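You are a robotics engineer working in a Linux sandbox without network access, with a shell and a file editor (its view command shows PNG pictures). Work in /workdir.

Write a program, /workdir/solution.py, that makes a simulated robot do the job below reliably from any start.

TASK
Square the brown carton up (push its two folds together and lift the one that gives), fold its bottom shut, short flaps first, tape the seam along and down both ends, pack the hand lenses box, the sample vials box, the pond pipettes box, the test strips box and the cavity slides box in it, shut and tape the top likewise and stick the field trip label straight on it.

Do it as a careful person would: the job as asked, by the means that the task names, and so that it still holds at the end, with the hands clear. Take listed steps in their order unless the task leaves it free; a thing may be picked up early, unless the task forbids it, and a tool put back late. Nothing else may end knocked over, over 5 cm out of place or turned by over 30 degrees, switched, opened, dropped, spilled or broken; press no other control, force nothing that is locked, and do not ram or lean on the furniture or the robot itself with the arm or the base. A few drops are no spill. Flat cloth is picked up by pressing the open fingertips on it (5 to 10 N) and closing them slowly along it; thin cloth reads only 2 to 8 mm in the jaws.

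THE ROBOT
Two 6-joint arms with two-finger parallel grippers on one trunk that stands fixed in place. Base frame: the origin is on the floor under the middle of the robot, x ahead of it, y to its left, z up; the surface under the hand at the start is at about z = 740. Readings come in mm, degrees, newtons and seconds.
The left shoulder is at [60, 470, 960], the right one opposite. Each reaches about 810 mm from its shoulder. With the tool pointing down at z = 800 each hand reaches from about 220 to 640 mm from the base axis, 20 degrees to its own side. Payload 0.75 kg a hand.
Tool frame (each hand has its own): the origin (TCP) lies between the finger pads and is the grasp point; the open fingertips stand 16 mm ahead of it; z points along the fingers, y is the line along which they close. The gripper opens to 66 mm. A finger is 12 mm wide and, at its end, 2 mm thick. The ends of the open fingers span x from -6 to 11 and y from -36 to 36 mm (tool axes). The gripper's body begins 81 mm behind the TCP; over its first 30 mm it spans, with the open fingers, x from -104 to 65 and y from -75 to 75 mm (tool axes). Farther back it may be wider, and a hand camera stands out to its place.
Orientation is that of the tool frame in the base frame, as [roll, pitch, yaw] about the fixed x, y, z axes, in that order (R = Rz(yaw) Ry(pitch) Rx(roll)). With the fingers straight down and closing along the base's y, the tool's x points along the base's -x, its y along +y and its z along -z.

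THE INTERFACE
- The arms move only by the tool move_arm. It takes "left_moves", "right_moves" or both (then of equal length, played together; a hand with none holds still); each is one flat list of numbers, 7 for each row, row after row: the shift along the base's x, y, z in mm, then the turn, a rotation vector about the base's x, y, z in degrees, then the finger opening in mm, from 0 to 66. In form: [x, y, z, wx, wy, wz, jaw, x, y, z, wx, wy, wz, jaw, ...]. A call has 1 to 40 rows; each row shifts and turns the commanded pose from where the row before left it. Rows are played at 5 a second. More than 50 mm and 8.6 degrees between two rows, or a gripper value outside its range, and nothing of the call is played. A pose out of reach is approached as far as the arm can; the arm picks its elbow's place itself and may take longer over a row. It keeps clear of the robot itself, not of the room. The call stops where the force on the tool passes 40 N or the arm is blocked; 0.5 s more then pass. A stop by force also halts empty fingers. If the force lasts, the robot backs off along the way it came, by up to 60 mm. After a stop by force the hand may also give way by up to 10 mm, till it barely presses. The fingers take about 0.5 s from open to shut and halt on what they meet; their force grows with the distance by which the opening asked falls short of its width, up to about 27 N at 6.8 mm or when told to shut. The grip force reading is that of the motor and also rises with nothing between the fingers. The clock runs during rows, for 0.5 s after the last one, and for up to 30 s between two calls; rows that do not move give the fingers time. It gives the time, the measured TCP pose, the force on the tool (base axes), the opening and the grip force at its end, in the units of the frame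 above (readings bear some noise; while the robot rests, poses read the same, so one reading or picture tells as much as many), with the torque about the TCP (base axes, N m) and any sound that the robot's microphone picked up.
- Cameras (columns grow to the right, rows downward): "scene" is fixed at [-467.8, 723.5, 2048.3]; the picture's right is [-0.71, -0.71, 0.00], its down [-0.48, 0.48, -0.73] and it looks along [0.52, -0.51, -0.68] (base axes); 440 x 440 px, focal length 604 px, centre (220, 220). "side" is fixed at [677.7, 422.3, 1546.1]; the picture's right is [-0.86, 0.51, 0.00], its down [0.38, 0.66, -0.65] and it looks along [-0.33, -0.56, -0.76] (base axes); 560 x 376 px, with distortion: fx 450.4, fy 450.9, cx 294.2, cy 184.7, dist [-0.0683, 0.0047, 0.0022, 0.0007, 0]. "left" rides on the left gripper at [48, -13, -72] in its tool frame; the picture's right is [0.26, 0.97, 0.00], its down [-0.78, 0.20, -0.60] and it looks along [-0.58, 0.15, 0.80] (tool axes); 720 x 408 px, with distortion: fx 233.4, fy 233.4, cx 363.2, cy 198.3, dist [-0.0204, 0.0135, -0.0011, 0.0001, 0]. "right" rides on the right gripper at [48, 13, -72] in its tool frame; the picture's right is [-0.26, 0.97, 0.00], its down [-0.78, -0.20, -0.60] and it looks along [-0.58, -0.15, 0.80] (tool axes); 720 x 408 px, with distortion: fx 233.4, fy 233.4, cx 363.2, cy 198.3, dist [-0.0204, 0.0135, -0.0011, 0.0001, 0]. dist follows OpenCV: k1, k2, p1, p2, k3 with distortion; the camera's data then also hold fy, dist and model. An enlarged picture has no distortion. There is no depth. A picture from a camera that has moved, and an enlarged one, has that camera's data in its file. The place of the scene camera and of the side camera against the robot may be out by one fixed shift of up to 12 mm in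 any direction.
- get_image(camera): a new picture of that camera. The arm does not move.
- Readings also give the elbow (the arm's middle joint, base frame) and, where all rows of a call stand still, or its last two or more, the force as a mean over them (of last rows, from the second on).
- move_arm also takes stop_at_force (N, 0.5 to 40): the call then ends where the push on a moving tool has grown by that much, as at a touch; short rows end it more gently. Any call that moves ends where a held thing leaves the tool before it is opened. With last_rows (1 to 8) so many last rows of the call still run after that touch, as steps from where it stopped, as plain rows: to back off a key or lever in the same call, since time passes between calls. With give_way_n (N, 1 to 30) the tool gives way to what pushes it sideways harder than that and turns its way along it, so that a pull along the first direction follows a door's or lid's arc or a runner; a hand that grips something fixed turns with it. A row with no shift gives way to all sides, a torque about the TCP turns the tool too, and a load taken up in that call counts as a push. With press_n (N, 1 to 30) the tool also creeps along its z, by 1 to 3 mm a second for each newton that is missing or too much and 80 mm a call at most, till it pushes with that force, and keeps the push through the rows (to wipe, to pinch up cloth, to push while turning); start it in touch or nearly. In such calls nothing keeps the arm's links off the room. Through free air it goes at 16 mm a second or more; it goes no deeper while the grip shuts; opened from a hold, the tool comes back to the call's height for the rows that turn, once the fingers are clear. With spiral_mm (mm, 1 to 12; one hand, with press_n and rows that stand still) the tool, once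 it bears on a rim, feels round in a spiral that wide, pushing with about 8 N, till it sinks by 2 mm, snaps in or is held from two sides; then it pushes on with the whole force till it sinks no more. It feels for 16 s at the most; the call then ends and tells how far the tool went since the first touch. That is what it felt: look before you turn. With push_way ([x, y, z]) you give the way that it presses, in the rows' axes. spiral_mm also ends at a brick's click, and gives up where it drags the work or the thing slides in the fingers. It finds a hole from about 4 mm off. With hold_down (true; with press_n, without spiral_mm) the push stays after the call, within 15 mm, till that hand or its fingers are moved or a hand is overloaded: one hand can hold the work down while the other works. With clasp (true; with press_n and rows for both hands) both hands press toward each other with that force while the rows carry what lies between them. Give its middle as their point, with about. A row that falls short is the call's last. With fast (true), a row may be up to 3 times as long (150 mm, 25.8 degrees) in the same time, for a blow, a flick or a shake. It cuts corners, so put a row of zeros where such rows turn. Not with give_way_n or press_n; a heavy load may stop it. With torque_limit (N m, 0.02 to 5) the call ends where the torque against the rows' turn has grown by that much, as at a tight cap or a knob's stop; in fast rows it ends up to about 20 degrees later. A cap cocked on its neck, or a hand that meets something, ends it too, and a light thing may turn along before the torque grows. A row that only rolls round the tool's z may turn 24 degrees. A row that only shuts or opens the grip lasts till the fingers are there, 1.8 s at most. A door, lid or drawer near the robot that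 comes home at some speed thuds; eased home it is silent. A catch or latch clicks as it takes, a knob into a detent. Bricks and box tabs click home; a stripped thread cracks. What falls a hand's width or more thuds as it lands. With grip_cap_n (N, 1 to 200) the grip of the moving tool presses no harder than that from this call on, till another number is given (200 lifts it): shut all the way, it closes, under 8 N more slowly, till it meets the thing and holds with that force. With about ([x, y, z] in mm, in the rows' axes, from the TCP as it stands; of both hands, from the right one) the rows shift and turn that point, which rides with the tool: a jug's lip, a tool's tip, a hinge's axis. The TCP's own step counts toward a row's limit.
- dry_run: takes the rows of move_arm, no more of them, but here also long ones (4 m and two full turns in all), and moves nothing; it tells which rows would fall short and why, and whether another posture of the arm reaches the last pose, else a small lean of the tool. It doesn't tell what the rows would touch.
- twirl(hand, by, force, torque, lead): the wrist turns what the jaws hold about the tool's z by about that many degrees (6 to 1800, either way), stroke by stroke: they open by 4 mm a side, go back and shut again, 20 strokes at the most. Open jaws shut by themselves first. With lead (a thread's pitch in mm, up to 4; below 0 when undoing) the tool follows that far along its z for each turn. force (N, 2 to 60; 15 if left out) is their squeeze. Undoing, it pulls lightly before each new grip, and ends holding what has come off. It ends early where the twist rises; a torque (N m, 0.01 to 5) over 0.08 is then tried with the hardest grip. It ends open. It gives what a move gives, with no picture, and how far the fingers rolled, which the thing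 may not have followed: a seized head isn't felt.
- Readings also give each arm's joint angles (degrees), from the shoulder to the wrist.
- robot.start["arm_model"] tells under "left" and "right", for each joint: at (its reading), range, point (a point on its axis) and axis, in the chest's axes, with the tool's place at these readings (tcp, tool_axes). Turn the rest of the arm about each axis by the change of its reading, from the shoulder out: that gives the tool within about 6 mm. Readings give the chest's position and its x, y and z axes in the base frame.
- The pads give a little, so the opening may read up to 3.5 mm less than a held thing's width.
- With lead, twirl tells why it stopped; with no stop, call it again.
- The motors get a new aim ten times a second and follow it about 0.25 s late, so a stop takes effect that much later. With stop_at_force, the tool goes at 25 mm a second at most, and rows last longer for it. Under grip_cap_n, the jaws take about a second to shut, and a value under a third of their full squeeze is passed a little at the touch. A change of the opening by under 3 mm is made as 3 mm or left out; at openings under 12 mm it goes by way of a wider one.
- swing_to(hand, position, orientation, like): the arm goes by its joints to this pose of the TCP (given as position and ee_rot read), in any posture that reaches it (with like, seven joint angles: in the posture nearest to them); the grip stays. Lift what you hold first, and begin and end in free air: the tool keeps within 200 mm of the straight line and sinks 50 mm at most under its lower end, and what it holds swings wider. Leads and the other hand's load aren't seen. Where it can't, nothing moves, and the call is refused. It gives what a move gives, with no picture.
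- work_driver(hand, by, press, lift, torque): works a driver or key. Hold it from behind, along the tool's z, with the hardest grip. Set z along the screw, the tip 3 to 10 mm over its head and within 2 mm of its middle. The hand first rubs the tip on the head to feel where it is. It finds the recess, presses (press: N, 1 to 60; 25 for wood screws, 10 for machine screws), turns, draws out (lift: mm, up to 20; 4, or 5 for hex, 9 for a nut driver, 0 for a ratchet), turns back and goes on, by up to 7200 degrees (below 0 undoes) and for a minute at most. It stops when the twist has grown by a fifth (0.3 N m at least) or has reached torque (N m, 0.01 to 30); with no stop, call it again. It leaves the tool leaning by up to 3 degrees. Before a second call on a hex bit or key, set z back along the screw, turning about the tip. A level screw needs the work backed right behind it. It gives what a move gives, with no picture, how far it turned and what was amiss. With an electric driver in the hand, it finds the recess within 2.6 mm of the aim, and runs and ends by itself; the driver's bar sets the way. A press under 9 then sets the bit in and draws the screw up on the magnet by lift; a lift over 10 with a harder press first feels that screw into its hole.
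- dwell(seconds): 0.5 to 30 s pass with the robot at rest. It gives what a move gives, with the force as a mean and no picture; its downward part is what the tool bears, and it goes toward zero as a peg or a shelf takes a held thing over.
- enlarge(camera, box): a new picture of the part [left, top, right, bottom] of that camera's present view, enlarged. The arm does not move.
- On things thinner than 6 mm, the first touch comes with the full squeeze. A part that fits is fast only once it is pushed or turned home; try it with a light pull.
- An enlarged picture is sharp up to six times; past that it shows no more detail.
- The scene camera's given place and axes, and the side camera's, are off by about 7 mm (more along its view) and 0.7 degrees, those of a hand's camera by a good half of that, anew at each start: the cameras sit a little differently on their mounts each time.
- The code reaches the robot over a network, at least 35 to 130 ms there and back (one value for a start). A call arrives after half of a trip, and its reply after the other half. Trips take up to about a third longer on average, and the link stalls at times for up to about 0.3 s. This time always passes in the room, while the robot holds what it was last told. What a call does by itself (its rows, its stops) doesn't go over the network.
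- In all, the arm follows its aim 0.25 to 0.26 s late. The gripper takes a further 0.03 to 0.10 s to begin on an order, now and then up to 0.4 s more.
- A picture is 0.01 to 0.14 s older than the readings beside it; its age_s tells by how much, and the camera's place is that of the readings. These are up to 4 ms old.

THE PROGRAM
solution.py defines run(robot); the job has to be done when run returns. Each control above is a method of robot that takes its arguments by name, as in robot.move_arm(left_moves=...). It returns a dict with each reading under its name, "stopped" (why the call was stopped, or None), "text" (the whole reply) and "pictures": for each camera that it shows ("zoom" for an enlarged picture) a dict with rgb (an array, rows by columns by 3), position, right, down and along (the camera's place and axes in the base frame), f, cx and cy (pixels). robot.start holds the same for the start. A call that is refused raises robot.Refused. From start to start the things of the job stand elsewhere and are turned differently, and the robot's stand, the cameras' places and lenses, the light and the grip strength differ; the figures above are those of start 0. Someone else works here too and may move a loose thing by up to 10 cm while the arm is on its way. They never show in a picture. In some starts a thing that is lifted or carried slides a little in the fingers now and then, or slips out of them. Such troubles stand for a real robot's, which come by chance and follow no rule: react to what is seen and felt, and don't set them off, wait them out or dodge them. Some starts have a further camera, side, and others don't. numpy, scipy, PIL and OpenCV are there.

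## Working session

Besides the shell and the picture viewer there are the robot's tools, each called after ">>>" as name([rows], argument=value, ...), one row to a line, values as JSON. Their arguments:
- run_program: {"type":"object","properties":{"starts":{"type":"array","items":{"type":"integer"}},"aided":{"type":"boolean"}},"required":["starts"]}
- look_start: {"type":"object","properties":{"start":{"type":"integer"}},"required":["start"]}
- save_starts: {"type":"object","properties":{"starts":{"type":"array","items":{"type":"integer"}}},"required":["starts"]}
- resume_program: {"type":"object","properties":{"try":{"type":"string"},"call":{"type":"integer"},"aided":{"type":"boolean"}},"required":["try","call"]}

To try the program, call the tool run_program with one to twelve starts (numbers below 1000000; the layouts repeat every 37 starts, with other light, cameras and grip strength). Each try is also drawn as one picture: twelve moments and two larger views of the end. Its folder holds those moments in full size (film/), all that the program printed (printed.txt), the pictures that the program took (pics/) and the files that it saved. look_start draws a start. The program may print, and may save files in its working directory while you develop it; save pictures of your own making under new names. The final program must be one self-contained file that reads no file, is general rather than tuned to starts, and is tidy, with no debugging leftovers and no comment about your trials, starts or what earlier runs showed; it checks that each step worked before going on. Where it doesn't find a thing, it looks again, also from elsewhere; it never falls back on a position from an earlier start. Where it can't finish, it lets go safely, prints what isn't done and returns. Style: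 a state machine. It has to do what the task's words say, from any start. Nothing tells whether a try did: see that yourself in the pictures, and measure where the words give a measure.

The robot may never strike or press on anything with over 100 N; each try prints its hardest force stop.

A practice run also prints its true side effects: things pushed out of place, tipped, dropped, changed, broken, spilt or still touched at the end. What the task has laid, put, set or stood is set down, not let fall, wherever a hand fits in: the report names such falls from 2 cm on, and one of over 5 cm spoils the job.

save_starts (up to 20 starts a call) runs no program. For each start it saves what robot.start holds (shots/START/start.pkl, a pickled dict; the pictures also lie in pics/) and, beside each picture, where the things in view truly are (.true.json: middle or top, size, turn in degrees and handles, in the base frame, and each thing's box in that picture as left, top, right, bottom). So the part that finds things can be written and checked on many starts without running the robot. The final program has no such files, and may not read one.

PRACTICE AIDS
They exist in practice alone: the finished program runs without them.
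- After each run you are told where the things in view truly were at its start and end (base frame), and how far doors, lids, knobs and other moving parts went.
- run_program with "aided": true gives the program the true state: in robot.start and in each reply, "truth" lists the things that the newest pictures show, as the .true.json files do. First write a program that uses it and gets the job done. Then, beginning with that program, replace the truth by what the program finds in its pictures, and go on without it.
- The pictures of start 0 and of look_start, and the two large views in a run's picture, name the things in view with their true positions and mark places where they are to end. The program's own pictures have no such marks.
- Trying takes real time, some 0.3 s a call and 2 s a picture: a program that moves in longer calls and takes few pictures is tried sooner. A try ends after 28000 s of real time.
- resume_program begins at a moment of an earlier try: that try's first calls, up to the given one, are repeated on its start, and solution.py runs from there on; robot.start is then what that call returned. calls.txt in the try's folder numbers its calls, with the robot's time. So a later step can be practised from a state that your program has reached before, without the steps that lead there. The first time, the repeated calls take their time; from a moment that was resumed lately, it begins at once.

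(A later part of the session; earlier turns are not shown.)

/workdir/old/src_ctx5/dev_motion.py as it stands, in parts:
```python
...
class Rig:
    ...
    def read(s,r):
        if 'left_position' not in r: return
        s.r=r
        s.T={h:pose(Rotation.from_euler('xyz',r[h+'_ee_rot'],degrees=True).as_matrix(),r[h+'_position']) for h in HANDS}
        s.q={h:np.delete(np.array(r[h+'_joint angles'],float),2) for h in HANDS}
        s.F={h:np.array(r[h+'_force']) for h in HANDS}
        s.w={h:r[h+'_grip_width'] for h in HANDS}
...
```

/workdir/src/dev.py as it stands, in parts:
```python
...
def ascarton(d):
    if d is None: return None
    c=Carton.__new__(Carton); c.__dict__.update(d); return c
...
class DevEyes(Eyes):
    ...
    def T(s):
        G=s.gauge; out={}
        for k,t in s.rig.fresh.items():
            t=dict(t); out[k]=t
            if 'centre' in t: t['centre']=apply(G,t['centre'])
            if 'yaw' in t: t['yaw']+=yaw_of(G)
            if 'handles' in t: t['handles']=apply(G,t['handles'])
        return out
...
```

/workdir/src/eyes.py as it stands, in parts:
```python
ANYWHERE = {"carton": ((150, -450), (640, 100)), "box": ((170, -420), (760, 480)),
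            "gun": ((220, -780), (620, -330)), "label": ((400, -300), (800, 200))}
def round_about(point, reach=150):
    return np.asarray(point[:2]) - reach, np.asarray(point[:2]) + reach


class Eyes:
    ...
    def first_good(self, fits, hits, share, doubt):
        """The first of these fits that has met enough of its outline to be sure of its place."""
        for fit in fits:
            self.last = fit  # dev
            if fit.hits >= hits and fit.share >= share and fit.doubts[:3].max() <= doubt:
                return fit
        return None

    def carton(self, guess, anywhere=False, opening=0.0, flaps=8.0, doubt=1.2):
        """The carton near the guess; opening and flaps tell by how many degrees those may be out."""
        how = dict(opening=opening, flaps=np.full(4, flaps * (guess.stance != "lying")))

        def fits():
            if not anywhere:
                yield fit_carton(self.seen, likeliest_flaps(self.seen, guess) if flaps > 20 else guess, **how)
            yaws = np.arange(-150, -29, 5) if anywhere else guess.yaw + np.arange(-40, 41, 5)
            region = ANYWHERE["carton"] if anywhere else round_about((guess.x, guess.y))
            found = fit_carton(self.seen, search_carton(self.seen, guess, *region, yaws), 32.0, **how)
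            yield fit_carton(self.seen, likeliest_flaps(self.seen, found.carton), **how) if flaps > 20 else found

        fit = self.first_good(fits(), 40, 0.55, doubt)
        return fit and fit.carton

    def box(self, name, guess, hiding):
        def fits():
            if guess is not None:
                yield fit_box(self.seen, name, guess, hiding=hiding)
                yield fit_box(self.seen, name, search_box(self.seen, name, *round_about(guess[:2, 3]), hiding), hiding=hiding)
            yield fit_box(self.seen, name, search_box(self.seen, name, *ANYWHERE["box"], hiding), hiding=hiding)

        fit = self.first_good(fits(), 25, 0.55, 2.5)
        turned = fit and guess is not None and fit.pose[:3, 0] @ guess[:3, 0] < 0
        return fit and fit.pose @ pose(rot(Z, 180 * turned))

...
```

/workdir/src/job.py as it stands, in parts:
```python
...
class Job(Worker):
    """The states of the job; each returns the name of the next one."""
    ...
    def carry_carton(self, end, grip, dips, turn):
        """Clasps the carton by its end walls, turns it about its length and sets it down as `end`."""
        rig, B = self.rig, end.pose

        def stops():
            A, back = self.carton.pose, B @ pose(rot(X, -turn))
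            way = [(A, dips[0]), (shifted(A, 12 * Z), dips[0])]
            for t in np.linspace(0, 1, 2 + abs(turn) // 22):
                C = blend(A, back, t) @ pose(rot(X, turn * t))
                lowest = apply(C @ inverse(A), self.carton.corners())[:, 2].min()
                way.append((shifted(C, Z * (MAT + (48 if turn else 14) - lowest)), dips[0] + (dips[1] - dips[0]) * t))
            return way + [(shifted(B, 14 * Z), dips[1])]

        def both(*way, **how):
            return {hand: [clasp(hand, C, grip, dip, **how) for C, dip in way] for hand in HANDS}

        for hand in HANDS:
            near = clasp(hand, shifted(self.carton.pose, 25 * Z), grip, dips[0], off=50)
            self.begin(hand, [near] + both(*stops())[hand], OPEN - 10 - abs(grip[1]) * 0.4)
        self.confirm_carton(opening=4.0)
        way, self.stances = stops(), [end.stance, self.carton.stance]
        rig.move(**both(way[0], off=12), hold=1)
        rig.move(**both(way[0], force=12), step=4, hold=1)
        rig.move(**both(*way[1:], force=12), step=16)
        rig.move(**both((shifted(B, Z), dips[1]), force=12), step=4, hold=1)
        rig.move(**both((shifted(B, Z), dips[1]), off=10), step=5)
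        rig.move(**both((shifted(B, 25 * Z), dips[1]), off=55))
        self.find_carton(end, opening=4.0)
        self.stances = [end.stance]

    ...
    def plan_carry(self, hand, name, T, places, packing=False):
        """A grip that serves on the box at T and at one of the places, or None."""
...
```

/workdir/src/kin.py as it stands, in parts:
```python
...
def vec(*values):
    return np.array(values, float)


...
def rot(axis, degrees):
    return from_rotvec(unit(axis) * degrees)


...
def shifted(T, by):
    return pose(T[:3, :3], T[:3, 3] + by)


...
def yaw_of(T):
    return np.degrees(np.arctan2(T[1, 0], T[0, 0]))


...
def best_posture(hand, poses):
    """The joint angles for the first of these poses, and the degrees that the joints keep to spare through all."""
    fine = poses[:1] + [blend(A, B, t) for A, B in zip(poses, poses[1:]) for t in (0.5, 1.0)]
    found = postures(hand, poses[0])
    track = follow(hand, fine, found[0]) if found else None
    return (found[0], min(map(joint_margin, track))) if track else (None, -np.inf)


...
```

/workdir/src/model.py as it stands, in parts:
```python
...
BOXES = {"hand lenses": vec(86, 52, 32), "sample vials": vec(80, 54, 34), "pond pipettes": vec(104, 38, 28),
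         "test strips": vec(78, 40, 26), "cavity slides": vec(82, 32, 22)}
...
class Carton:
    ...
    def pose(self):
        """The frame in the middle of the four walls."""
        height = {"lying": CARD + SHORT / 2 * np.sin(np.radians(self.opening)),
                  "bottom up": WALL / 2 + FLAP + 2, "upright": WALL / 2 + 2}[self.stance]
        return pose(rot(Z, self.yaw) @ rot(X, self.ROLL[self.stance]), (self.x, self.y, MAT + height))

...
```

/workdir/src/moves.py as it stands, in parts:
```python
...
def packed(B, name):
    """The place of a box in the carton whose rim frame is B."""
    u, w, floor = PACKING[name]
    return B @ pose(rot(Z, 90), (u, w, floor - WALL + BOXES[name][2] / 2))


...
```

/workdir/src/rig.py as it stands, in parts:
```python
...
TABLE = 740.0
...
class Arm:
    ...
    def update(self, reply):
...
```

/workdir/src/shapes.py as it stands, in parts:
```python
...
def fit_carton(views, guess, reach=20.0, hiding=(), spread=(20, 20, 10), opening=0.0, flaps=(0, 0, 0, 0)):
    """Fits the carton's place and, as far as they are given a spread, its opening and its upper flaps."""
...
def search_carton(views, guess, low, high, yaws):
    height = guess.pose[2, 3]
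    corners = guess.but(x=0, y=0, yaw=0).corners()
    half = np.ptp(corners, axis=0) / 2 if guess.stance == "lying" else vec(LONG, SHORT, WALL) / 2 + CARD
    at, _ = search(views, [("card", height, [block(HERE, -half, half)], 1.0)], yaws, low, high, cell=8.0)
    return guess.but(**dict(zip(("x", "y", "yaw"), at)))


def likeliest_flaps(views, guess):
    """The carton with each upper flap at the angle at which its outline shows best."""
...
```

```bash
cd /workdir && cat src/rig.py src/moves.py
```

```text
HANDS = ("left", "right")
OPEN, SHUT = 66.0, 0.0
TIP = 16.0
TABLE = 740.0
LONGEST_ROW = 47.0, 8.2
FRICTION = vec(0.14, 0.75, 0.35, 0.22, 0.2, 0.17)


class Trouble(Exception):
    """A step has not worked."""


class Arm:
    """One arm: what its motors read, and where it truly is once its offsets are known."""

    def __init__(self, hand, reply):
        self.hand = hand
        self.offsets = np.zeros(6)
        self.mount = np.eye(4)
        self.jaw = OPEN
        self.update(reply)
        self.restart()

    def update(self, reply):
        turn = Rotation.from_euler("xyz", reply[self.hand + "_ee_rot"], degrees=True).as_matrix()
        self.read = pose(turn, reply[self.hand + "_position"])
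        rough = np.delete(np.array(reply[self.hand + "_joint angles"], float), 2)
        fine = nearest_posture(self.hand, self.read, rough)
        self.read_joints = fine if fine is not None and np.abs(fine - rough).max() < 0.3 else rough
        self.force = np.array(reply[self.hand + "_force"], float)
        self.width = reply[self.hand + "_grip_width"]
        self.squeeze = reply[self.hand + "_gripper_force"]

    def restart(self):
        """Takes the place where the arm stands as its command."""
        self.lead = np.zeros(6)
        self.aim = self.read_joints.copy()
        self.sent = self.aim - sag(self.hand, self.aim)
        self.told = forward(self.hand, self.sent)[0]

    def row_to(self, q):
        """The row that takes the command to these joint angles, rounded as the robot rounds it."""
        T = forward(self.hand, q)[0]
        shift, turn = (T - self.told)[:3, 3].round(1), rotvec(T[:3, :3] @ self.told[:3, :3].T).round(2)
        self.sent, self.told = q, pose(from_rotvec(turn) @ self.told[:3, :3], self.told[:3, 3] + shift)
        return [*shift.tolist(), *turn.tolist(), self.jaw]

    @property
    def joints(self):
        return self.read_joints + self.offsets

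    @property
    def pose(self):
        return forward(self.hand, self.joints)[0]

    @property
    def goal_joints(self):
        return self.aim + self.offsets

    @property
    def goal(self):
        return forward(self.hand, self.goal_joints)[0]


class Rig:
    """The robot, moved in true poses."""

    def __init__(self, robot):
        self.robot = robot
        self.arms = {hand: Arm(hand, robot.start) for hand in HANDS}
        self.left, self.right = self.arms["left"], self.arms["right"]
        self.sounds = []

    def call(self, name, **arguments):
        try:
            reply = getattr(self.robot, name)(**arguments)
        except self.robot.Refused as refusal:
            raise Trouble(f"a call was refused: {refusal}") from None
        if "left_position" in reply:
            for arm in self.arms.values():
                arm.update(reply)
        self.sounds += re.findall("[a-z]+", str(reply.get("heard", "")))
        return reply

    def play(self, tracks, **options):
        """Plays lists of joint angles, as the motors count them."""
        arms, rows = [self.arms[hand] for hand in tracks], []
        last = np.array([arm.sent for arm in arms])
        for ends in map(np.array, zip(*tracks.values())):
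            gaps = [gap(forward(hand, a)[0], forward(hand, b)[0]) for hand, a, b in zip(tracks, last, ends)]
            rows += list(np.linspace(last, ends, 2 + int(np.max(np.array(gaps) / LONGEST_ROW)))[1:])
            last = ends
        for first in range(0, len(rows), 40):
            moves = {hand + "_moves": [] for hand in tracks}
            for row in rows[first:first + 40]:
                for arm, q in zip(arms, row):
                    moves[arm.hand + "_moves"] += arm.row_to(q)
            reply = self.call("move_arm", **moves, **options)
            why = reply["stopped"] or next((str(v) for key, v in reply.items() if "out of reach" in key), None)
            if why:
                for arm in arms:
                    arm.restart()
                raise Trouble(f"a move fell short: {why}")

    def drive(self, tracks, hold=0, **options):
        """Plays lists of true joint angles, each joint commanded ahead by what its friction costs."""
        sent = {}
        for hand, track in tracks.items():
            arm, rows = self.arms[hand], []
            last = arm.goal_joints
            for q in track + [track[-1]] * hold:
                arm.lead = np.clip(arm.lead + 2 * (q - last), -FRICTION, FRICTION)
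                arm.aim, last = q - arm.offsets, q
                rows.append(arm.aim - sag(hand, q) + arm.lead)
            sent[hand] = rows
        self.play(sent, **options)

    def move(self, left=None, right=None, step=30.0, turn=6.0, jaw=None, hold=0, **options):
        """Straight moves through a pose or a list of poses for each hand, in steps of so many mm and degrees a row."""
        paths = {hand: [p] if isinstance(p, np.ndarray) else list(p)
                 for hand, p in zip(HANDS, (left, right)) if p is not None}
        for hand, opening in (jaw or {}).items():
            self.arms[hand].jaw = float(opening)
            paths.setdefault(hand, [self.arms[hand].goal])
        tracks = {hand: [self.arms[hand].goal_joints] for hand in paths}
        at = {hand: self.arms[hand].goal for hand in paths}
        for leg in range(max(len(path) for path in paths.values())):
            to = {hand: path[min(leg, len(path) - 1)] for hand, path in paths.items()}
            gaps = np.array([gap(at[hand], to[hand]) for hand in paths]) / (step, turn)
            count = max(1, int(np.ceil(gaps.max() - 1e-6)))
            for hand, track in tracks.items():
                for k in range(1, count + 1):
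                    q = nearest_posture(hand, blend(at[hand], to[hand], k / count), track[-1])
                    if q is None or np.any(q < JOINT_LOW - 3) or np.any(q > JOINT_HIGH + 3):
                        raise Trouble(f"the {hand} arm cannot reach {to[hand][:3, 3].round()}")
                    track.append(q)
            at = to
        self.drive({hand: track[1:] for hand, track in tracks.items()}, hold, **options)

    def sweep(self, ways, hold=0):
        """Moves arms by their joints through lists of true postures."""
        tracks = {hand: [self.arms[hand].goal_joints] for hand in ways}
        for ends in zip(*ways.values()):
            count = 1.0
            for (hand, track), end in zip(tracks.items(), ends):
                poses = [forward(hand, q)[0] for q in np.linspace(track[-1], end, 13)]
                gaps = np.array([gap(A, B) for A, B in zip(poses, poses[1:])]) / (38.0, 6.5)
                count = max(count, 12 * gaps.max(), np.abs(end - track[-1]).max() / 9.0)
            for track, end in zip(tracks.values(), ends):
                track += list(np.linspace(track[-1], end, int(np.ceil(count)) + 1)[1:])
        self.drive({hand: track[1:] for hand, track in tracks.items()}, hold)

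    def settle(self, *hands, tries=2, within=1.0):
        """Works off what the hands still lack of their goals."""
        for _ in range(tries):
            tracks = {}
            for hand in hands:
                arm = self.arms[hand]
                if gap(arm.pose, arm.goal)[0] > within:
                    lack = np.clip(arm.goal_joints - arm.joints, -1.5, 1.5)
                    arm.lead = arm.lead + lack
                    tracks[hand] = [arm.sent + lack]
            if not tracks:
                return
            self.play(tracks)

    def grip(self, hand, opening, rows=3, **options):
        arm = self.arms[hand]
        arm.jaw = float(opening)
        self.play({hand: [arm.sent] * rows}, **options)
        return arm.width

    def look(self, camera, box=None):
        if box is None:
            picture = self.call("get_image", camera=camera)["pictures"][camera]
        else:
            picture = self.call("enlarge", camera=camera, box=[int(v) for v in box])["pictures"]["zoom"]
        return View(picture, self.arms.get(camera))


BOX_GRIP_N, FULL_GRIP_N, LABEL_JAW = 12, 200, 32.0


def pushing(hand, T, force, point=FINGERTIP):
    """The command with which the hand stands at T and exerts this force at a point of its tool frame."""
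    return loaded(hand, T, (np.asarray(force, float), apply(T, point)))


def on_flat_carton(F, z=0.0, force=0.0):
    """The open right fingertips, upright on the middle of the flat carton whose foot frame is F."""
    return pushing("right", F @ placed(frame(-Z, x=-Y), FINGERTIP, (82, 0, 2 * CARD + 2 + z)), -force * Z)


def chisel(hand, F, u, z, force=(0, 0, 0)):
    """A fingertip set against a fold of the lying carton, whose foot frame is F."""
    axes, tip = (aimed(0, 55, -90), FINGERTIP) if hand == "left" else (aimed(180, 55, 90), FINGERTIP - Y * OPEN / 2)
    return pushing(hand, F @ placed(axes, tip, (u, -25, z)), F[:3, :3] @ force, tip)


def raised_fold(F, angle, push=0.0, bend=0.0, off=0.0):
    """The right fingertip in the fold that gives, at this angle of the end wall, pushing toward the other fold."""
    out, onward = rot(Y, -angle) @ X, rot(Y, -angle) @ Z
    u, _, z = vec(LONG / 2, 0, CARD) + out * (SHORT + off)
    toward = -unit(X * LONG + out * SHORT) if not bend else -out
    return chisel("right", F, u, z, toward * push + onward * bend)


def clasp(hand, C, grip, dip=0.0, force=0.0, off=0.0):
    """Both fingertips on an end wall of the carton, whose middle frame is C; grip is their place and roll."""
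    v, w, roll = grip
    inward = -SIDE[hand] * X
    axes = rot(Z, SIDE[hand] * dip) @ frame(inward, x=Y * roll)
    T = C @ placed(axes, FINGERTIP, vec(0, v, w) - inward * (LONG / 2 + CARD + off))
    return pushing(hand, T, C[:3, :3] @ inward * force)


def on_flap_top(B, angle, radius=50.0):
    """The right jaws round the free edge of the upper left short flap; B is the rim frame."""
    return B @ pose(rot(Y, angle), (-LONG / 2 - 2, 0, -CARD)) @ placed(frame(-Z, x=-Y), FINGERTIP, (0, 0, radius))


def on_left_flap(B, angle, off=0.0, force=0.0):
    """The left fingertips on the outer face of the upper left short flap."""
    flap = rot(Y, angle)
    at = vec(-LONG / 2 - 2, 0, -CARD) + flap @ vec(-2 - off, 0, 46)
    axes = aimed(0, np.interp(angle, [-50, 0, 90], [15, 25, 42]))
    return pushing("left", B @ placed(axes, FINGERTIP, at), B[:3, :3] @ flap @ X * force)


def wedge(B, u, z, force=(0, 0, 0), w=19.0, lean=5.0):
    """The open right fingers, upright between the short flaps, with the right tip at this place."""
    tip = FINGERTIP - Y * OPEN / 2
    return pushing("right", B @ placed(rot(X, -lean) @ frame(-Z, x=-Y), tip, (u, w, z)), B[:3, :3] @ force, tip)


def on_right_flap(B, angle, w, off=0.0, force=0.0):
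    """The right tip of the wedge on the upper right short flap: on its free edge while that leans outward."""
    flap = rot(Y, -angle)
    point = vec(2 + off, 0, FLAP if angle < 0 else FLAP - 16)
    u, _, z = vec(LONG / 2 + 2, 0, -CARD - 18 * (angle < 0)) + flap @ point
    return wedge(B, u, z, rot(Y, -max(angle, 0)) @ X * -force, w)


def on_near_flap(B, angle, off=0.0, force=0.0):
    """The edge of the left fingers on the outer face of the near long flap."""
    flap, edge = rot(X, -angle), FINGERTIP + 5 * X
    at = vec(0, -SHORT / 2 - 2, 0) + flap @ vec(-50, -2 - off, 58)
    return pushing("left", B @ placed(frame(heading(0, 45), x=Y), edge, at), B[:3, :3] @ flap @ Y * force, edge)


def on_long_flap(hand, B, angle, u=84.0, radius=52.0):
    """The jaws round the side edge of an upper long flap: the left hand's is the near one, the right hand's the far one."""
    hinge = B @ pose(rot(Z, 90 - 90 * SIDE[hand])) @ pose(rot(X, angle), (0, SHORT / 2 + 2, 0))
    return hinge @ placed(aimed(180, 15, 180), FINGERTIP, (u, 0, radius))


def holding_down(B, w, z=0.0, force=(0, 0, 0)):
    """The shut left fingers, lying flat on the shut flaps: across the seam, or beside it."""
    u, yaw, dip = (-2, 70, 22.5) if w > 0 else (-25, 28, 20)
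    T = B @ placed(aimed(yaw, dip, 90), FINGERTIP, (u, w, CARD / 2 + 25 - dip + z))
    return pushing("left", T, B[:3, :3] @ force, vec(5, 0, -25))


def gun_in_hand(swing, pitch=0.0, twist=0.0, along=0.0, across=0.0):
    """The gun's pose in the tool frame: with a swing of -90 as it is picked up, with none along the fingers."""
    axes = frame(-Z, x=-X) @ rot(Z, pitch) @ rot(X, twist)
    return pose(rot(Y, 90 + swing), PINCH) @ placed(axes, GUN_GRIP - (along, 0, 12 + across), (0, 0, 0))


def gun_on_seam(B, u, z, rake):
    """The gun with its roller's middle at this place in the plane of the seam and its handle `rake` above level."""
    return B @ placed(frame(Y, x=rot(Y, -rake) @ -X), GUN_ROLLER, (u, 0, z))


def carrying_gun(G, hold, force=(0, 0, 0)):
    """The command that has the gun at G while its roller exerts this force; the gun gives a little in the jaws."""
    roller, middle, pivot = apply(G, [GUN_ROLLER, GUN_MASS_AT, GUN_GRIP])
    torque = G[:3, 2] @ (np.cross(roller - pivot, -np.asarray(force)) + np.cross(middle - pivot, -GUN_WEIGHT * Z)) / 1000
    pitch = np.sign(torque) * np.interp(abs(torque), [0, 0.55, 0.85, 2.0], [0, 2.0, 5.8, 6.5])
    T = G @ pose(None, GUN_GRIP) @ pose(rot(Z, -pitch)) @ pose(None, -GUN_GRIP) @ inverse(hold)
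    return loaded("right", T, (GUN_WEIGHT * Z, middle), (np.asarray(force, float), roller))


def lifting_gun(G, angle):
    """The upright right hand on the handle of the gun that lies at G, raised about its nose by this angle."""
    T = G @ inverse(gun_in_hand(-90))
    pinch = apply(inverse(G) @ T, PINCH)
    return placed(T[:3, :3], PINCH, apply(G @ pose(rot(Y, angle), GUN_NOSE), pinch - GUN_NOSE))


def in_flap(B, side, angle, force=0.0, lift=0.0):
    """A fingertip on the inner face of an upper flap that leans outward by this angle; the hand and its command."""
    hand, out, hinge, axes = {"left": ("left", -X, (-LONG / 2, 0, -CARD), aimed(10, 65)),
                              "right": ("right", X, (LONG / 2, 0, -CARD), aimed(170, 65)),
                              "near": ("left", -Y, (-25, -SHORT / 2, 0), aimed(35, 58)),
                              "far": ("right", Y, (-25, SHORT / 2, 0), aimed(200, 70))}[side]
    flap = rot(np.cross(Z, out), angle)
    return pushing(hand, B @ placed(axes, FINGERTIP, hinge + flap @ Z * 48 + Z * lift), B[:3, :3] @ flap @ out * force)


def box_grips(size, upright=False):
    """Ways to take a box, the plainest first: the tool in the box's frame before and after the jaws have squared it."""
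    def tool(twist, tip, lean, turn):
        axes = rot(Z, twist) @ rot(Y, lean) @ rot(X, tip) @ frame(-Z, x=X) @ rot(Z, turn)
        return placed(axes, FINGERTIP, (0, 0, size[2] / 2 - 14))

    ways = itertools.product((0, -12, 12, -24, 24), (0, -7, 7, -14, 14), (0, -15, 15, -30, 30, -42, 42), (0, 180))
    for twist, tip, lean, turn in sorted(ways, key=lambda w: abs(w[0]) / 6 + abs(w[1]) / 4 + abs(w[2]) / 15):
        if upright and (tip or lean) or size[1] / np.cos(np.radians(twist)) + abs(twist) / 5 > 59:
            continue
        yield tool(twist, tip, lean, turn), tool(0, 0, lean, turn)


def box_pushes(T, size):
    """Ways of the shut left fingers that turn the box at T by a push on a long side, the shortest turn first."""
    out = heading(bearing("left", T[:3, 3]))
    across = T[:3, 1] * np.sign(T[:3, 1] @ out)
    farther = T[:3, 0] * np.sign(T[:3, 0] @ out)
    for most, along, dip, swerve in itertools.product((65, 35), (farther, -farther), (55, 47, 40), (0, 18, -18)):
        pivot, axis = T[:3, 3] - 0.2 * size[0] * along, np.cross(along, across)
        arm = (0.7 * size[0] - 14) * along - size[1] / 2 * across
        angle = np.clip(np.degrees(np.arccos(along @ out)) - 20, 20, most)
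        tips = [pivot + arm - 16 * across + 50 * Z, pivot + arm - 16 * across]
        tips += [pivot + rot(axis, a) @ arm for a in np.linspace(0, angle, 5)]
        yield [placed(aimed(bearing("left", at) + swerve, dip, 90), FINGERTIP, at) for at in tips + [tips[-1] - 15 * out + 50 * Z]]


def packed(B, name):
    """The place of a box in the carton whose rim frame is B."""
    u, w, floor = PACKING[name]
    return B @ pose(rot(Z, 90), (u, w, floor - WALL + BOXES[name][2] / 2))


def label_grips():
    """Ways to pinch the label's free end, the plainest first: how far that is bent up, and the tool in its frame."""
    ways = itertools.product((30, 38, 46, 54, 62), (0, 15, -15, 30, -30, 45, -45), (90, -90))
    for dip, swerve, roll in sorted(ways, key=lambda way: abs(way[0] - 44) / 8 + abs(way[1]) / 12):
        yield dip, placed(aimed(90 + swerve, 0, roll), FINGERTIP, LABEL_PINCH)


def label_place(B, hand, w):
    """Where the label is to lie, with its pinched end toward this hand's side; B is the rim frame."""
    return B @ pose(rot(Z, 90 * SIDE[hand]), (0, w, CARD / 2 + 0.5))


def round_label(L, grip, back=0.0):
    """The open jaws round the free end of the label at L."""
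    return placed(holding_label(L, grip)[:3, :3], FINGERTIP + back * Z, apply(L, LABEL_PINCH))


def holding_label(L, grip, height=0.0, back=0.0):
    """The hand on the bent-up end of the label, whose bend is so high over its place L and whose far end over its own."""
    dip, pinch = grip
    length = LABEL_HALF[1] - LABEL_BEND[1]
    drawn = length - np.sqrt(length ** 2 - min(height, length * np.sin(np.radians(dip + 6))) ** 2)
    return L @ placed(rot(X, -dip), LABEL_BEND, LABEL_BEND + (0, drawn - back, height)) @ pinch


def on_label(hand, L, y, z=0.0, force=0.0):
    """The shut fingers on the middle line of the label at L, coming from this hand's side."""
    T = placed(aimed(bearing(hand, L[:3, 3]) + 10 * SIDE[hand], 46, 90), FINGERTIP, apply(L, (0, y, z + 1)))
    return pushing(hand, T, -force * Z)


def lookouts(hand, point):
    """Poses from which a hand's camera has a point in sight beside the fingers."""
    for turn, dip, far in ((0, 60, 260), (30, 80, 260), (-30, 45, 300), (0, 40, 380)):
        yield placed(aimed(bearing(hand, point) + turn, dip), (-40, 0, far), point)


def facing_end_wall(hand, B):
    """The hand with its camera on the end wall of its own side and on the seam."""
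    return B @ pose(rot(Z, 90 - 90 * SIDE[hand])) @ placed(aimed(180, 48), (48, 13 * SIDE[hand], -72), (260, 0, 70))
```

```bash
cd /workdir && cat tools/req.py tools/lib.py tools/ends.sh; ls runs | tail -12; cat src/room.py
```

```text
# replay saved vision queries: req.py 'RUNGLOB' KINDS [a-b]   (import for queries())
import sys; exec(open('/workdir/tools/lib.py').read())
def log(*a,**k):
    if not QUIET: print(*[round(float(x),2) if isinstance(x,(float,np.floating)) else x for x in a])
QUIET=False
class Stub: pass
def queries(pat,kinds=None,lo=0,hi=10**6):
    for run in sorted(glob.glob('/workdir/runs/'+pat)):
        st=sorted(glob.glob(run+'/state_*.pkl'),key=lambda f:int(f.split('_')[-1][:-4]))
        if not st: continue
        d=pickle.load(open(st[-1],'rb')); cache={}
        if 'eyes' not in d: continue
        def view(n):
            if n not in cache:
                if len(cache)>40: cache.clear()
                v=asview(pickle.load(open(f'{run}/pics/v{n:04d}.pkl','rb'))); cache[n]=v
                if v.hand: v.correct(d['arms'][v.hand]['offsets'],d['arms'][v.hand]['mount']); v.cast=d['eyes']['casts'].get(v.hand,v.cast)
            return cache[n]
        for f in sorted(glob.glob(run+'/pics/q*.pkl'),key=lambda f:[int(x) for x in os.path.basename(f)[1:-4].split('_')]):
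            n=int(os.path.basename(f)[1:5]); kind,a,ns,T=pickle.load(open(f,'rb'))
            if (kinds and kind not in kinds) or not lo<=n<=hi: continue
            e=DevEyes.__new__(DevEyes); e.rig=Stub(); e.rig.n=n; e.rig.truth=e.rig.fresh=T; e.seen=[view(k) for k in ns]; e.casts,e.fixes=d['eyes']['casts'],d['eyes']['fixes']
            e.q=lambda kind,*a,e=e:f'#{e.rig.n} '+''.join(v.cam[:2] if not v.hand else v.cam[0].upper() for v in e.seen[-6:])+f' {e.last.hits} {e.last.share:.2f} d{e.last.doubts[:3].max():.1f}'
            e.glance=lambda *a,**k:None; e.look=lambda *a,e=e,**k:e.seen[0]; arm=Stub(); e.rig.right=arm; e.rig.arms={h:arm for h in HANDS}; arm.pose=a[-1] if len(a) else None
            yield os.path.basename(run),n,kind,a,e
def redo(kind,a,e):
    if kind=='carton': return e.carton(ascarton(a[0]),**a[1])
    if kind=='box': return e.box(*a)
    if kind in('gun','label'): return e.level_thing(kind,*a)
    if kind=='hang': return e.gun_in_hand(*a[:2])
    if kind=='held': return e.box_in_hand(*a[:3])
    if kind=='lheld': return e.label_in_hand(*a[:2])
    if kind=='lat': return e.label_at(*a)
    if kind=='tape': e.last=Stub(); e.q=lambda *a:''; return e.bare_places(ascarton(a[0]))
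if __name__=='__main__' and sys.argv[0].endswith('req.py'):
    r=[int(x) for x in sys.argv[3].split('-')] if len(sys.argv)>3 else [0,10**6]; last=None
    for run,n,kind,a,e in queries(sys.argv[1],sys.argv[2].split(','),r[0],r[-1]):
        if run!=last: print('##',run); last=run
        redo(kind,a,e)
import os,glob
_c=os.getcwd(); os.chdir('/tmp')
for _f in ['head','kin','rig','view','room','model','moves','sight','shapes','eyes','worker','job','dev']: exec(compile(open(f'/workdir/src/{_f}.py').read(),f'/workdir/src/{_f}.py','exec'))
os.chdir(_c)
def views(run): return [asview(pickle.load(open(f,'rb'))) for f in sorted(glob.glob(f'/workdir/runs/{run}/pics/v*.pkl'))]
def survey(run,n=36):
    d=pickle.load(open(f'/workdir/runs/{run}/state_{n}.pkl','rb')); V=[v for v in views(run) if v.n<=n and v.hand]
    for v in V: v.correct(d['arms'][v.hand]['offsets'],d['arms'][v.hand]['mount'])
    for h in HANDS:
        c=colour_cast([v for v in V if v.hand==h])
        for v in V:
            if v.hand==h: v.cast=c
    return V,d
COL={'card':(170,120,60),'tape':(255,200,120),'red':(255,0,0),'mat':(60,120,160),'hand lenses':(0,220,0),'sample vials':(255,255,0),'pond pipettes':(255,110,0),'test strips':(190,0,255),'cavity slides':(0,0,255),'robot':(0,0,0),'white':(255,255,255)}
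def classes(v):
    im=np.full(v.rgb.shape,150.)
    for k in ('card','mat','white','robot','pond pipettes','tape','red','hand lenses','sample vials','test strips','cavity slides'):
        a=paint(v,k)[...,None]; im=im*(1-a)+a*COL[k]
    return im.astype('uint8')
def overlay(v,parts,reach=4,spacing=7,crop=True,size=400):
    k=2; im=cv2.resize(v.rgb,None,fx=k,fy=k,interpolation=cv2.INTER_CUBIC); allp=[]
    for name,own,hid in parts:
        _,_,P,out=outline(v,own,hid,spacing)
        if len(P)<3: continue
        off,found,cov,g=find_edges(v,name,P,out,reach); px=(v.project(P)+.5)*k-.5; allp.append(px)
        for p,o,f,c in zip(px,off,found,cov): cv2.circle(im,(int(round(p[0])),int(round(p[1]))),2,(0,255,255) if f and abs(o)<2.2 else (255,255,0) if f else (90,90,255) if c else (255,0,255),-1)
    if not allp: return None
    if crop:
        a=np.vstack(allp); c=(a.min(0)+a.max(0))/2; r=int(np.ptp(a,axis=0).max()/2+30)
        im=cv2.resize(cv2.getRectSubPix(im,(2*r,2*r),tuple(map(float,c))),(size,size),interpolation=cv2.INTER_AREA)
    return im
def sheet(ims,cols,out='/workdir/tmp/a.png'):
    ims=[i for i in ims if i is not None]
    while len(ims)%cols: ims.append(ims[0]*0)
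    cv2.imwrite(out,np.vstack([np.hstack(ims[i:i+cols]) for i in range(0,len(ims),cols)])[...,::-1])
#!/bin/bash
# last lines of the logs of the latest N runs: ends.sh N lines [grep pattern]
cd /workdir; for d in $(ls -d runs/* | sort -V | tail -$1); do echo "#### $d"; grep -v ^SAVED $d/log.txt | grep -E "${3:-.}" | sed 's/np.float64//g; s/gun pivot \[[^]]*\]//; s/brown carton/C/g; s/red tape gun/G/' | tail -${2:-6} | cut -c1-230; grep -A40 Traceback $d/printed.txt | tail -4; done
086_start8
087_start8
088_start8
089_start8
090_start8
091_start8
092_start21
092_start8
093_start8
094_start11
094_start20
094_start8


def block(T, low, high):
    """An obstacle: the box between two corners in the frame T."""
    low, high = np.asarray(low, float), np.asarray(high, float)
    return inverse(T @ pose(None, (low + high) / 2)), (high - low) / 2


def skin(low, high, spacing=30.0):
    """Points on the faces of a box."""
    axes = [np.linspace(a, b, int(np.ceil((b - a) / spacing)) + 1) for a, b in zip(low, high)]
    points = np.array(list(itertools.product(*axes)))
    return points[(np.isclose(points, low) | np.isclose(points, high)).any(1)]


def distances(points, blocks):
    """The distance from each point to the nearest obstacle; below zero inside one."""
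    into, half = map(np.array, zip(*blocks))
    d = np.abs(into[:, :3, :3] @ points.T + into[:, :3, 3:]) - half[..., None]
    return (np.sqrt((np.maximum(d, 0) ** 2).sum(1)) + np.minimum(d.max(1), 0)).min(0)


def clearance(points, blocks):
    return distances(points, blocks).min()


HAND_PARTS = [((-35, -70, -105), (35, 70, -72)), ((35, -30, -85), (65, 30, -58)),
              ((-110, -25, -135), (-55, 25, -92)), ((-35, -35, -230), (35, 35, -105))]
HAND_SKIN = np.vstack([skin(*part, spacing=24.0) for part in HAND_PARTS])
FIXTURES = [block(np.eye(4), (-500, -1200, 0), (1200, 1200, TABLE)),
            block(np.eye(4), (-300, -700, 0), (183, 700, 842))]


def hand_skin(jaw):
    """Points on a hand, in its tool frame."""
    depth = np.array([0.0, 12.0, 25.0, 45.0, 70.0])
    fingers = [(x, side * y, TIP - d) for d in depth for side in (-1, 1)
               for x in (-0.38 * d, 10 + 0.3 * d) for y in (jaw / 2, jaw / 2 + 1 + min(0.44 * d, 27))]
    return np.vstack([fingers, HAND_SKIN])


def forearm(hand, q):
    _, elbow, wrist = forward(hand, q)
    return pose(frame(wrist - elbow, x=np.cross(Z, wrist - SHOULDER[hand])), elbow)


FOREARM_PART = (-28, -28, -30), (28, 28, FOREARM)
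FOREARM_SKIN = skin(*FOREARM_PART, spacing=60.0)


def arm_skin(hand, q, on_tool):
    return np.vstack([apply(forward(hand, q)[0], on_tool), apply(forearm(hand, q), FOREARM_SKIN)])


def arm_blocks(hand, q, jaw):
    T = forward(hand, q)[0]
    fingers = (-20, -jaw / 2 - 20, -72), (28, jaw / 2 + 20, TIP)
    return [block(T, *part) for part in HAND_PARTS + [fingers]] + [block(forearm(hand, q), *FOREARM_PART)]


def find_way(hand, start, end, on_tool, blocks):
    """Postures to pass through from one to another so that the arm keeps clear of the obstacles."""
    def spare(q):
        return clearance(arm_skin(hand, q, on_tool), blocks)

    def raised(q, by):
        return np.clip(q - vec(0, by, 0, 0, 0, 0), JOINT_LOW + 20, JOINT_HIGH)

    def worst(way):
        least = np.inf
        for a, b in zip(way, way[1:]):
            count = 2 + int(np.abs((b - a) * (1, 1, 0.8, 0.5, 0.5, 0.25)).max() / 4)
            least = min(least, *map(spare, np.linspace(a, b, count)[1:]))
        return least

    needed = min(20.0, spare(start) - 2, spare(end) - 2)
    ways = [[start, end]]
    for by in (10, 22, 36):
        ways += [[start, raised((start + end) / 2, by), end], [start, raised(start, by), raised(end, by), end]]
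    ways += [[start, raised(start, by), raised(PARKED[hand], by), raised(end, by), end] for by in (0, 15, 30)]
    scores = []
    for way in ways:
        scores.append(worst(way))
        if scores[-1] >= needed:
            return way[1:]
    if max(scores) < min(needed, 5.0):
        raise Trouble(f"the {hand} hand has no free way")
    return ways[int(np.argmax(scores))][1:]


PARKED = {"left": vec(15, -30, 115, 0, 80, 0), "right": vec(-5, -30, 115, 0, 80, 0)}
SURVEY = {"left": [(61, 41, 41, 0, 86, 1), (47, 35, 52, 4, 96, 57), (50, -2, 98, -3, 80, 41), (70, 5, 105, -45, 70, -8),
                   (54, 6, 102, -19, 44, -85), (19, 2, 96, -9, 79, -110), (29, 3, 90, -3, 91, -31), (21, 10, 98, 51, 100, 2),
                   (41, 10, 99, 23, 67, -32), (35, 28, 64, 30, 100, -11)],
          "right": [(-18, -9, 112, -1, 82, -8), (1, 2, 95, -4, 85, -59), (35, -1, 111, -37, 36, -90), (50, 10, 95, -45, 80, -45),
                    (44, -21, 140, -5, 26, 8), (37, -15, 110, -2, 81, 27), (47, 26, 63, 3, 100, 18), (47, 29, 64, 0, 87, 107),
                    (33, 14, 97, 37, 71, 70), (10, 7, 101, 50, 81, 85)]}
```

```bash
cd /workdir && python3 - <<'E'
import re
p='src/eyes.py'; s=open(p).read()
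a=s.index('    def carton(self, guess'); b=s.index('    def box(self, name')
s=s[:a]+'''    def carton(self, guess, anywhere=False, opening=4.0, flaps=8.0, doubt=1.6):
        """The carton near the guess; opening and flaps tell by how many degrees those may be out."""
        flaps *= guess.stance != "lying"
        how = dict(opening=opening * (guess.opening > 10 or opening > 10), flaps=np.full(4, flaps))

        def refined(fit):
            other = likeliest_flaps(self.seen, fit.carton) if flaps > 20 else fit.carton
            return fit if other is fit.carton else max(fit, fit_carton(self.seen, other, **how), key=lambda fit: fit.score)

        def fits():
            if not anywhere:
                yield refined(fit_carton(self.seen, guess, **how))
            yaws = np.arange(-150, -29, 5) if anywhere else guess.yaw + np.arange(-40, 41, 5)
            region = ANYWHERE["carton"] if anywhere else round_about((guess.x, guess.y))
            yield refined(fit_carton(self.seen, search_carton(self.seen, guess, *region, yaws), 32.0, **how))

        fit = self.first_good(fits(), 40, 0.55, doubt)
        return fit and fit.carton

'''+s[b:]
open(p,'w').write(s)
E
sed -i 's/, opening=4.0)/)/; s/(opening=4.0)/()/' src/job.py; grep -n "opening=" src/job.py; time python3 tools/req.py '094_start11' carton 60-520 | cut -c1-150
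```

```text
56:            return next(filter(None, (self.eyes.carton(guess, opening=25.0, flaps=25.0) for guess in guesses)), None)
180:        self.carton = self.carton.but(opening=85.0, x=F[0, 3], y=F[1, 3])
184:        self.find_carton(self.carton, opening=15.0)
220:        self.carry_carton(self.carton.but(opening=90.0, **self.site("bottom up")), (0, 40, -1), (0, -12), -90)
## 094_start11
   C #118 Rscsi 323 0.96 d0.9 ly [ 380.7 -304.1 -107.5    0.9] [0 0 0 0] | err [ 1.2 -1.9  0.1 -1.1] [0 0 0 0] 
   C #177 Rscsi 268 0.90 d0.8 ly [ 380.7 -303.6 -107.4    1.3] [ 0 10 20  0] | err [ 1.2 -1.4  0.3 -0.7] [0 0 0 0] 
   C #183 Rscsi 296 0.93 d0.8 ly [ 356.2 -198.   -90.7    1.3] [ 0 10 20  0] | err [ 0.7 -1.   0.9 -0.7] [0 0 0 0] 
   C #189 LRscsi 412 0.91 d0.8 ly [ 356.9 -196.7  -91.3    1.3] [ 0 10 20  0] | err [ 1.7  0.2  0.4 -0.7] [0 0 0 0] 
   C #207 LRscsi 356 0.86 d0.8 ly [ 354.5 -143.8  -95.1   76.4] [ 0 10 20  0] | err [ 1.  -1.5  0.2  0.3] [0 0 0 0] 
   C #213 LRscsi 499 0.77 d0.7 ly [ 354.  -140.4  -95.1   75. ] [ 0 10 20  0] | err [ 0.3  2.   0.1 -1.1] [ 0 10  0  0] 
   C #223 LRscsi 398 0.92 d0.7 bo [ 329.9 -162.4  -89.8   87.6] [-3  3  1  0] | err [ 1.9 -1.   0.5 -0.5] [-3  0  0  0] 
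   C #228 LRscsi 452 0.90 d0.6 bo [ 330.8 -163.7  -89.7   87.3] [-3  3 -1  0] | err [ 2.7 -2.1  0.6 -0.8] [0 0 0 0] 
   C #238 LRscsi 361 0.84 d0.6 bo [ 319.6 -166.   -88.7   82.8] [-4  2 24  0] | err [ 1.8 -2.1  0.5 -0.5] [-2  0 22  0] 
   C #244 LRscsi 327 0.90 d0.7 bo [ 320.6 -167.9  -88.9   82.3] [-5  2 21  2] | err [ 2.8 -4.   0.3 -1. ] [-2  0 22  0] 
   C #252 LRscsi 238 0.86 d0.7 bo [ 319.8 -166.3  -87.7   88.3] [ -5   3 100  99] | err [ 2.2 -1.5  0.4  0.1] [ -2   0 111  97] 
   C #257 LRscsi 223 0.84 d0.9 bo [ 320.4 -161.9  -87.7   86.3] [ -5   1  98 101] | err [ 0.8 -2.8  0.6 -0.8] [ -1   0 110 113] 
   C #263 LRscsi 283 0.83 d0.8 bo [ 321.3 -162.9  -87.6   86.4] [ -4  -1  98 103] | err [ 1.4 -3.8  0.3 -0.8] [ -1  -1  97 112] 
   C #276 LRscsi 303 0.89 d0.8 bo [ 330.  -162.3  -86.9   88.3] [74  1 88 90] | err [ 2.2 -1.   0.1  0.1] [74  0 89 88] 
   C #284 scsi 272 0.94 d1.3 bo [ 308.5 -121.1 -103.1   87.5] [32  2 69 81] | err [ 1.9 -1.8 -0.1 -0.7] [36  0 69 83] 
   C #288 scsiRscsi 471 0.80 d0.8 bo [ 308.8 -120.9 -103.3   87.6] [81  2 60 82] | err [ 1.9 -1.5 -0.2 -0.6] [36  0 87 83] 
   C #312 LRscsi 393 0.89 d0.7 bo [ 309.2 -119.1 -103.2   87.9] [33  2 76 82] | err [ 2.3  0.4  0.  -0.3] [36  2 87 83] 
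   C #322 LRscsi 394 0.91 d0.7 bo [ 322.1 -164.8  -90.1   88.2] [32  1 76 82] | err [ 2.1 -1.8  0.4 -0.6] [34  1 86 83] 
   C #327 scsi 259 0.89 d1.3 bo [ 321.7 -164.2  -90.5   87.8] [30  1 85 89] | err [ 1.8 -1.2  0.  -1. ] [34  0 86 83] 
   C #331 scsiRscsi 618 0.91 d0.8 bo [ 322.4 -164.1  -90.6   88.3] [30  2 85 80] | err [ 2.4 -1.1 -0.1 -0.5] [34  0 86 83] 
   C #360 LRscsi 353 0.86 d0.8 bo [ 322.2 -163.6  -90.    89. ] [70 -5 65 78] | err [-1.2 -0.5 -0.4  0.1] [73  0 89 88] res 6
   C #378 LRscsi 333 0.95 d1.1 bo [ 319.1 -166.2  -90.5   87.1] [90 86 88 83] | err [-0.6 -1.3  0.2 -0.2] [87 87 90 90] 
   C #406 LRscsi 357 0.96 d0.8 bo [ 319.1 -166.3  -91.    86.6] [90 90 90 90] | err [-0.5 -1.4 -0.1 -0.7] [89 88 90 90] 
   C #426 LRscsi 285 0.69 d1.1 bo [ 322.2 -165.2  -90.9   86.3] [90 90 90 90] | err [-0.6  1.2  0.  -1. ] [90 90 90 90] 
   C #455 scsiLRscsi 1033 0.87 d0.6 bo [ 329.4 -160.7  -85.6   88.1] [88 87 76 82] | err [ 0.  -1.3 -0.2  0.7] [90 90 90 90] 
   C #463 LRscsi 415 0.88 d0.7 bo [ 330.9 -161.2  -85.1   86.5] [84 92 89 89] | err [ 1.5 -1.8  0.4 -0.9] [90 90 90 90] 
   C #474 LRscsi 353 0.91 d0.9 up [ 345.7 -157.4  -89.7   88.2] [ 1  1  0 -1] | err [ 1.  -0.7  0.   0.8] [1 0 0 0] 
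   C #480 LRscsi 315 0.93 d0.8 up [ 346.8 -157.   -89.5   88. ] [0 1 1 1] | err [ 2.1 -0.4  0.2  0.6] [1 0 0 0] 
   C #487 LRscsi 408 0.93 d0.7 up [ 345.2 -153.7  -90.1   88.1] [  0   1 -27 -35] | err [ 1.3 -0.9  0.3  0.7] [  1   0 -26 -36] 
   C #493 LRscsi 325 0.93 d0.7 up [ 345.4 -153.4  -90.    87.2] [  0   1 -26 -36] | err [ 1.6 -0.7  0.5 -0.2] [  1   0 -26 -36] 
   C #500 LRscsi 435 0.93 d0.6 up [ 347.9 -152.6  -89.7   87.4] [-36 -48 -27 -35] | err [ 1.6 -1.1  0.6  0. ] [-35 -48 -26 -36] 
real	0m17.059s
user	0m16.401s
sys	0m0.320s
```

```bash
cd /workdir && grep -n -A14 "== pack_boxes 500" runs/094_start11/log.txt | cut -c1-200; ls runs/094_start11/pics | tail -20; cat tools/vs.py; cat > tmp/q2.py <<'E'
exec(open('/workdir/tools/req.py').read().split("if __name__")[0])
def load(run,n):
    d=pickle.load(open(f'/workdir/runs/{run}/state_{n}.pkl','rb')); job=Job.__new__(Job); job.__dict__.update(d['job']); job.carton=ascarton(d['carton']); return job,d
job,d=load('094_start11',500)
name='hand lenses'; T=job.boxes[name]; print(T[:3,3],yaw_of(T),job.edge)
def plan(T):
    places = [packed(job.carton.rim, name) @ pose(rot(Z, turn)) for turn in (0, 180)]
    return job.plan_carry("right", name, T, places, packing=True)
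print(plan(T))
relay = vec(max(job.edge + 42, 270), 70, TABLE + BOXES[name][2] / 2)
spots = [pose(rot(Z, yaw), relay + (x, y, 0)) for x, y in ((0, 0), (0, -8), (0, 10), (-10, 0)) for yaw in (85, 110, 60)]
g,h,p=job.plan_carry('left',name,T,[S @ pose(rot(Z, turn)) for S in spots if plan(S) for turn in (0, 180)])
print(g,h,p,best_posture('left',[shifted(T@g,60*Z),T@g]),sep='\n')
E
python3 tmp/q2.py
```

```text
153:== pack_boxes 500 t0
154-   hand lenses  #505 Lscsi 160 0.94 d0.7 [282.6 313.1 756.  143.9] | err [-1.1  1.   0.  -0.1] 
155-   pick hand lenses [-2.2  2.   7.1]
156-!! TROUBLE pack_boxes 508 the fingers have landed on the hand lenses box
157-   PEEK 509 Bt=-35 Ft=-48 Lb=90 Lt=-26 Lw=87 Rw=87
v0477.pkl
v0478.pkl
v0479.pkl
v0480.pkl
v0484.pkl
v0485.pkl
v0486.pkl
v0487.pkl
v0490.pkl
v0491.pkl
v0492.pkl
v0493.pkl
v0497.pkl
v0498.pkl
v0499.pkl
v0500.pkl
v0503.pkl
v0504.pkl
v0505.pkl
v0509.pkl
# vs.py RUN cols size n1 n2 ... (or a-b): sheet of saved views
import sys; exec(open('/workdir/tools/lib.py').read())
run,cols,size=sys.argv[1],int(sys.argv[2]),int(sys.argv[3]); ns=[]
for a in sys.argv[4:]: ns+=list(range(int(a.split('-')[0]),int(a.split('-')[-1])+1))
ims=[]
for n in ns:
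    f=f'/workdir/runs/{run}/pics/v{n:04d}.pkl'
    if not os.path.exists(f): continue
    im=pickle.load(open(f,'rb'))['rgb']; h,w=im.shape[:2]
    H=size*2//3; k=min(size/im.shape[1],H/im.shape[0]); im=cv2.resize(im,None,fx=k,fy=k,interpolation=cv2.INTER_AREA)[:H,:size]; o=np.zeros((H,size,3),'uint8'); o[:im.shape[0],:im.shape[1]]=im
    cv2.putText(o,str(n),(4,16),0,.55,(255,255,0),2); ims.append(o)
sheet(ims,cols)
[282.9 313.1 756. ] 144.2498065333659 217.76682049090067
None
[[ 1.   0.   0.  -5. ]
 [ 0.  -1.   0.   0. ]
 [ 0.   0.  -1.  18.5]
 [ 0.   0.   0.   1. ]]
[[ 1.   0.   0.  -5. ]
 [ 0.  -1.   0.   0. ]
 [ 0.   0.  -1.  18.5]
 [ 0.   0.   0.   1. ]]
[[ -0.1   1.    0.  270. ]
 [ -1.   -0.1   0.   70. ]
 [  0.    0.    1.  756. ]
 [  0.    0.    0.    1. ]]
(array([ 35.1,   3.1, 134.6,  -0. ,  42.3,  -0.6]), np.float64(23.180326095195))
```

```bash
cd /workdir && grep -h -E "^   (pick|put)" runs/08[5-9]*/log.txt runs/094*/log.txt | cut -c1-80 | paste - - - ; tail -5 runs/094_start11/calls.txt | cut -c1-300; python3 tools/vs.py 094_start11 3 420 503-505; grep -i -A3 "side eff\|lenses" runs/094_start11/*.txt | grep -v log.txt | head -20 | cut -c1-250
```

```text
   put hand lenses [-1.5  2.  -3.5]	   put hand lenses [-1.1  0.1 -1.1]	   put sample vials [-0.9  0.4 -2.1]
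   put sample vials [-0.7 -1.  -2.6]	   put pond pipettes [-0.3  2.  -2.8]	   put pond pipettes [ 0.3 -0.6 -2. ]
   put test strips [0.1 0.4 3.6]	   put test strips [-0.3 -0.3 -1.6]	   put cavity slides [-1.5  0.6 -2.6]
   put cavity slides [-1.5 -1.4 -2.7]	   put hand lenses [-1.3  1.6 -3.1]	   put hand lenses [-0.5 -1.1 -1.8]
   put sample vials [-1.   1.  -1.9]	   put sample vials [-0.1 -1.6 -2.4]	   put pond pipettes [ 0.   1.2 -2.5]
   put pond pipettes [-0.4 -2.1 -3. ]	   put test strips [-0.   0.7 -1.8]	   put test strips [-0.1 -0.4 -2. ]
   put cavity slides [-1.6  0.9 -2.4]	   put cavity slides [-0.6 -1.9 -1.4]	   pick pond pipettes [-0.7 -0.  -1.9]
   put pond pipettes [-1.1 -0.8 -1.9]	   pick cavity slides [-0.4  0.2  0.5]	   put cavity slides [-1.5 -1.1  0. ]
   pick test strips [-2.9 -1.8 -1.2]	   put test strips [-0.6  0.7 -1.9]	   pick hand lenses [-1.1  0.4 -1.8]
   put hand lenses [-1.4  1.8 -2.5]	   pick sample vials [-0.9 -0.3  0.4]	   put sample vials [-1.9 -1.5  0.2]
   pick sample vials [ 0.4 -0.2 -6. ]	   put sample vials [ 1.  -0.6 -2.3]	   pick hand lenses [-2.2  2.   7.1]
   pick hand lenses [-1.3 -0.4 -0.6]	   put hand lenses [-1.4  0.5 -0.9]	   pick cavity slides [ 0.3  0.3 -0.6]
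   put cavity slides [-1.6  0.8 -1.9]	   pick sample vials [-0.2  0.1 -1.5]	   put sample vials [-0.1  0.2  2.8]
   pick hand lenses [-1.4  0.1 -1.9]	   put hand lenses [-1.   0.5 -2.3]	   pick hand lenses [-0.1  1.3  0.4]
   put hand lenses [-0.3 -1.4 -1.9]	   pick sample vials [-1.  -0.4 -1.7]	   put sample vials [-0.7  1.9 -2.8]
   pick sample vials [ 0.2 -0.5 -0. ]	   pick hand lenses [-0.5  1.2 -1.7]	   put hand lenses [-2.1  0.8 -2.3]
   pick sample vials [-0.9  0.4 -2.6]	   put sample vials [-0.1  0.6  2.2]	   pick cavity slides [-2.3  1.1 -4.1]
   pick cavity slides [-0.5 -0.9  8.5]	   pick cavity slides [ 4.1 -1.7 18.9]	
505 653.7 s enlarge
506 655.0 s move_arm
507 655.7 s move_arm
508 657.1 s move_arm
509 657.2 s enlarge
--
--
--
--
--
--
runs/094_start11/printed.txt:pack_boxes: the fingers have landed on the hand lenses box
```

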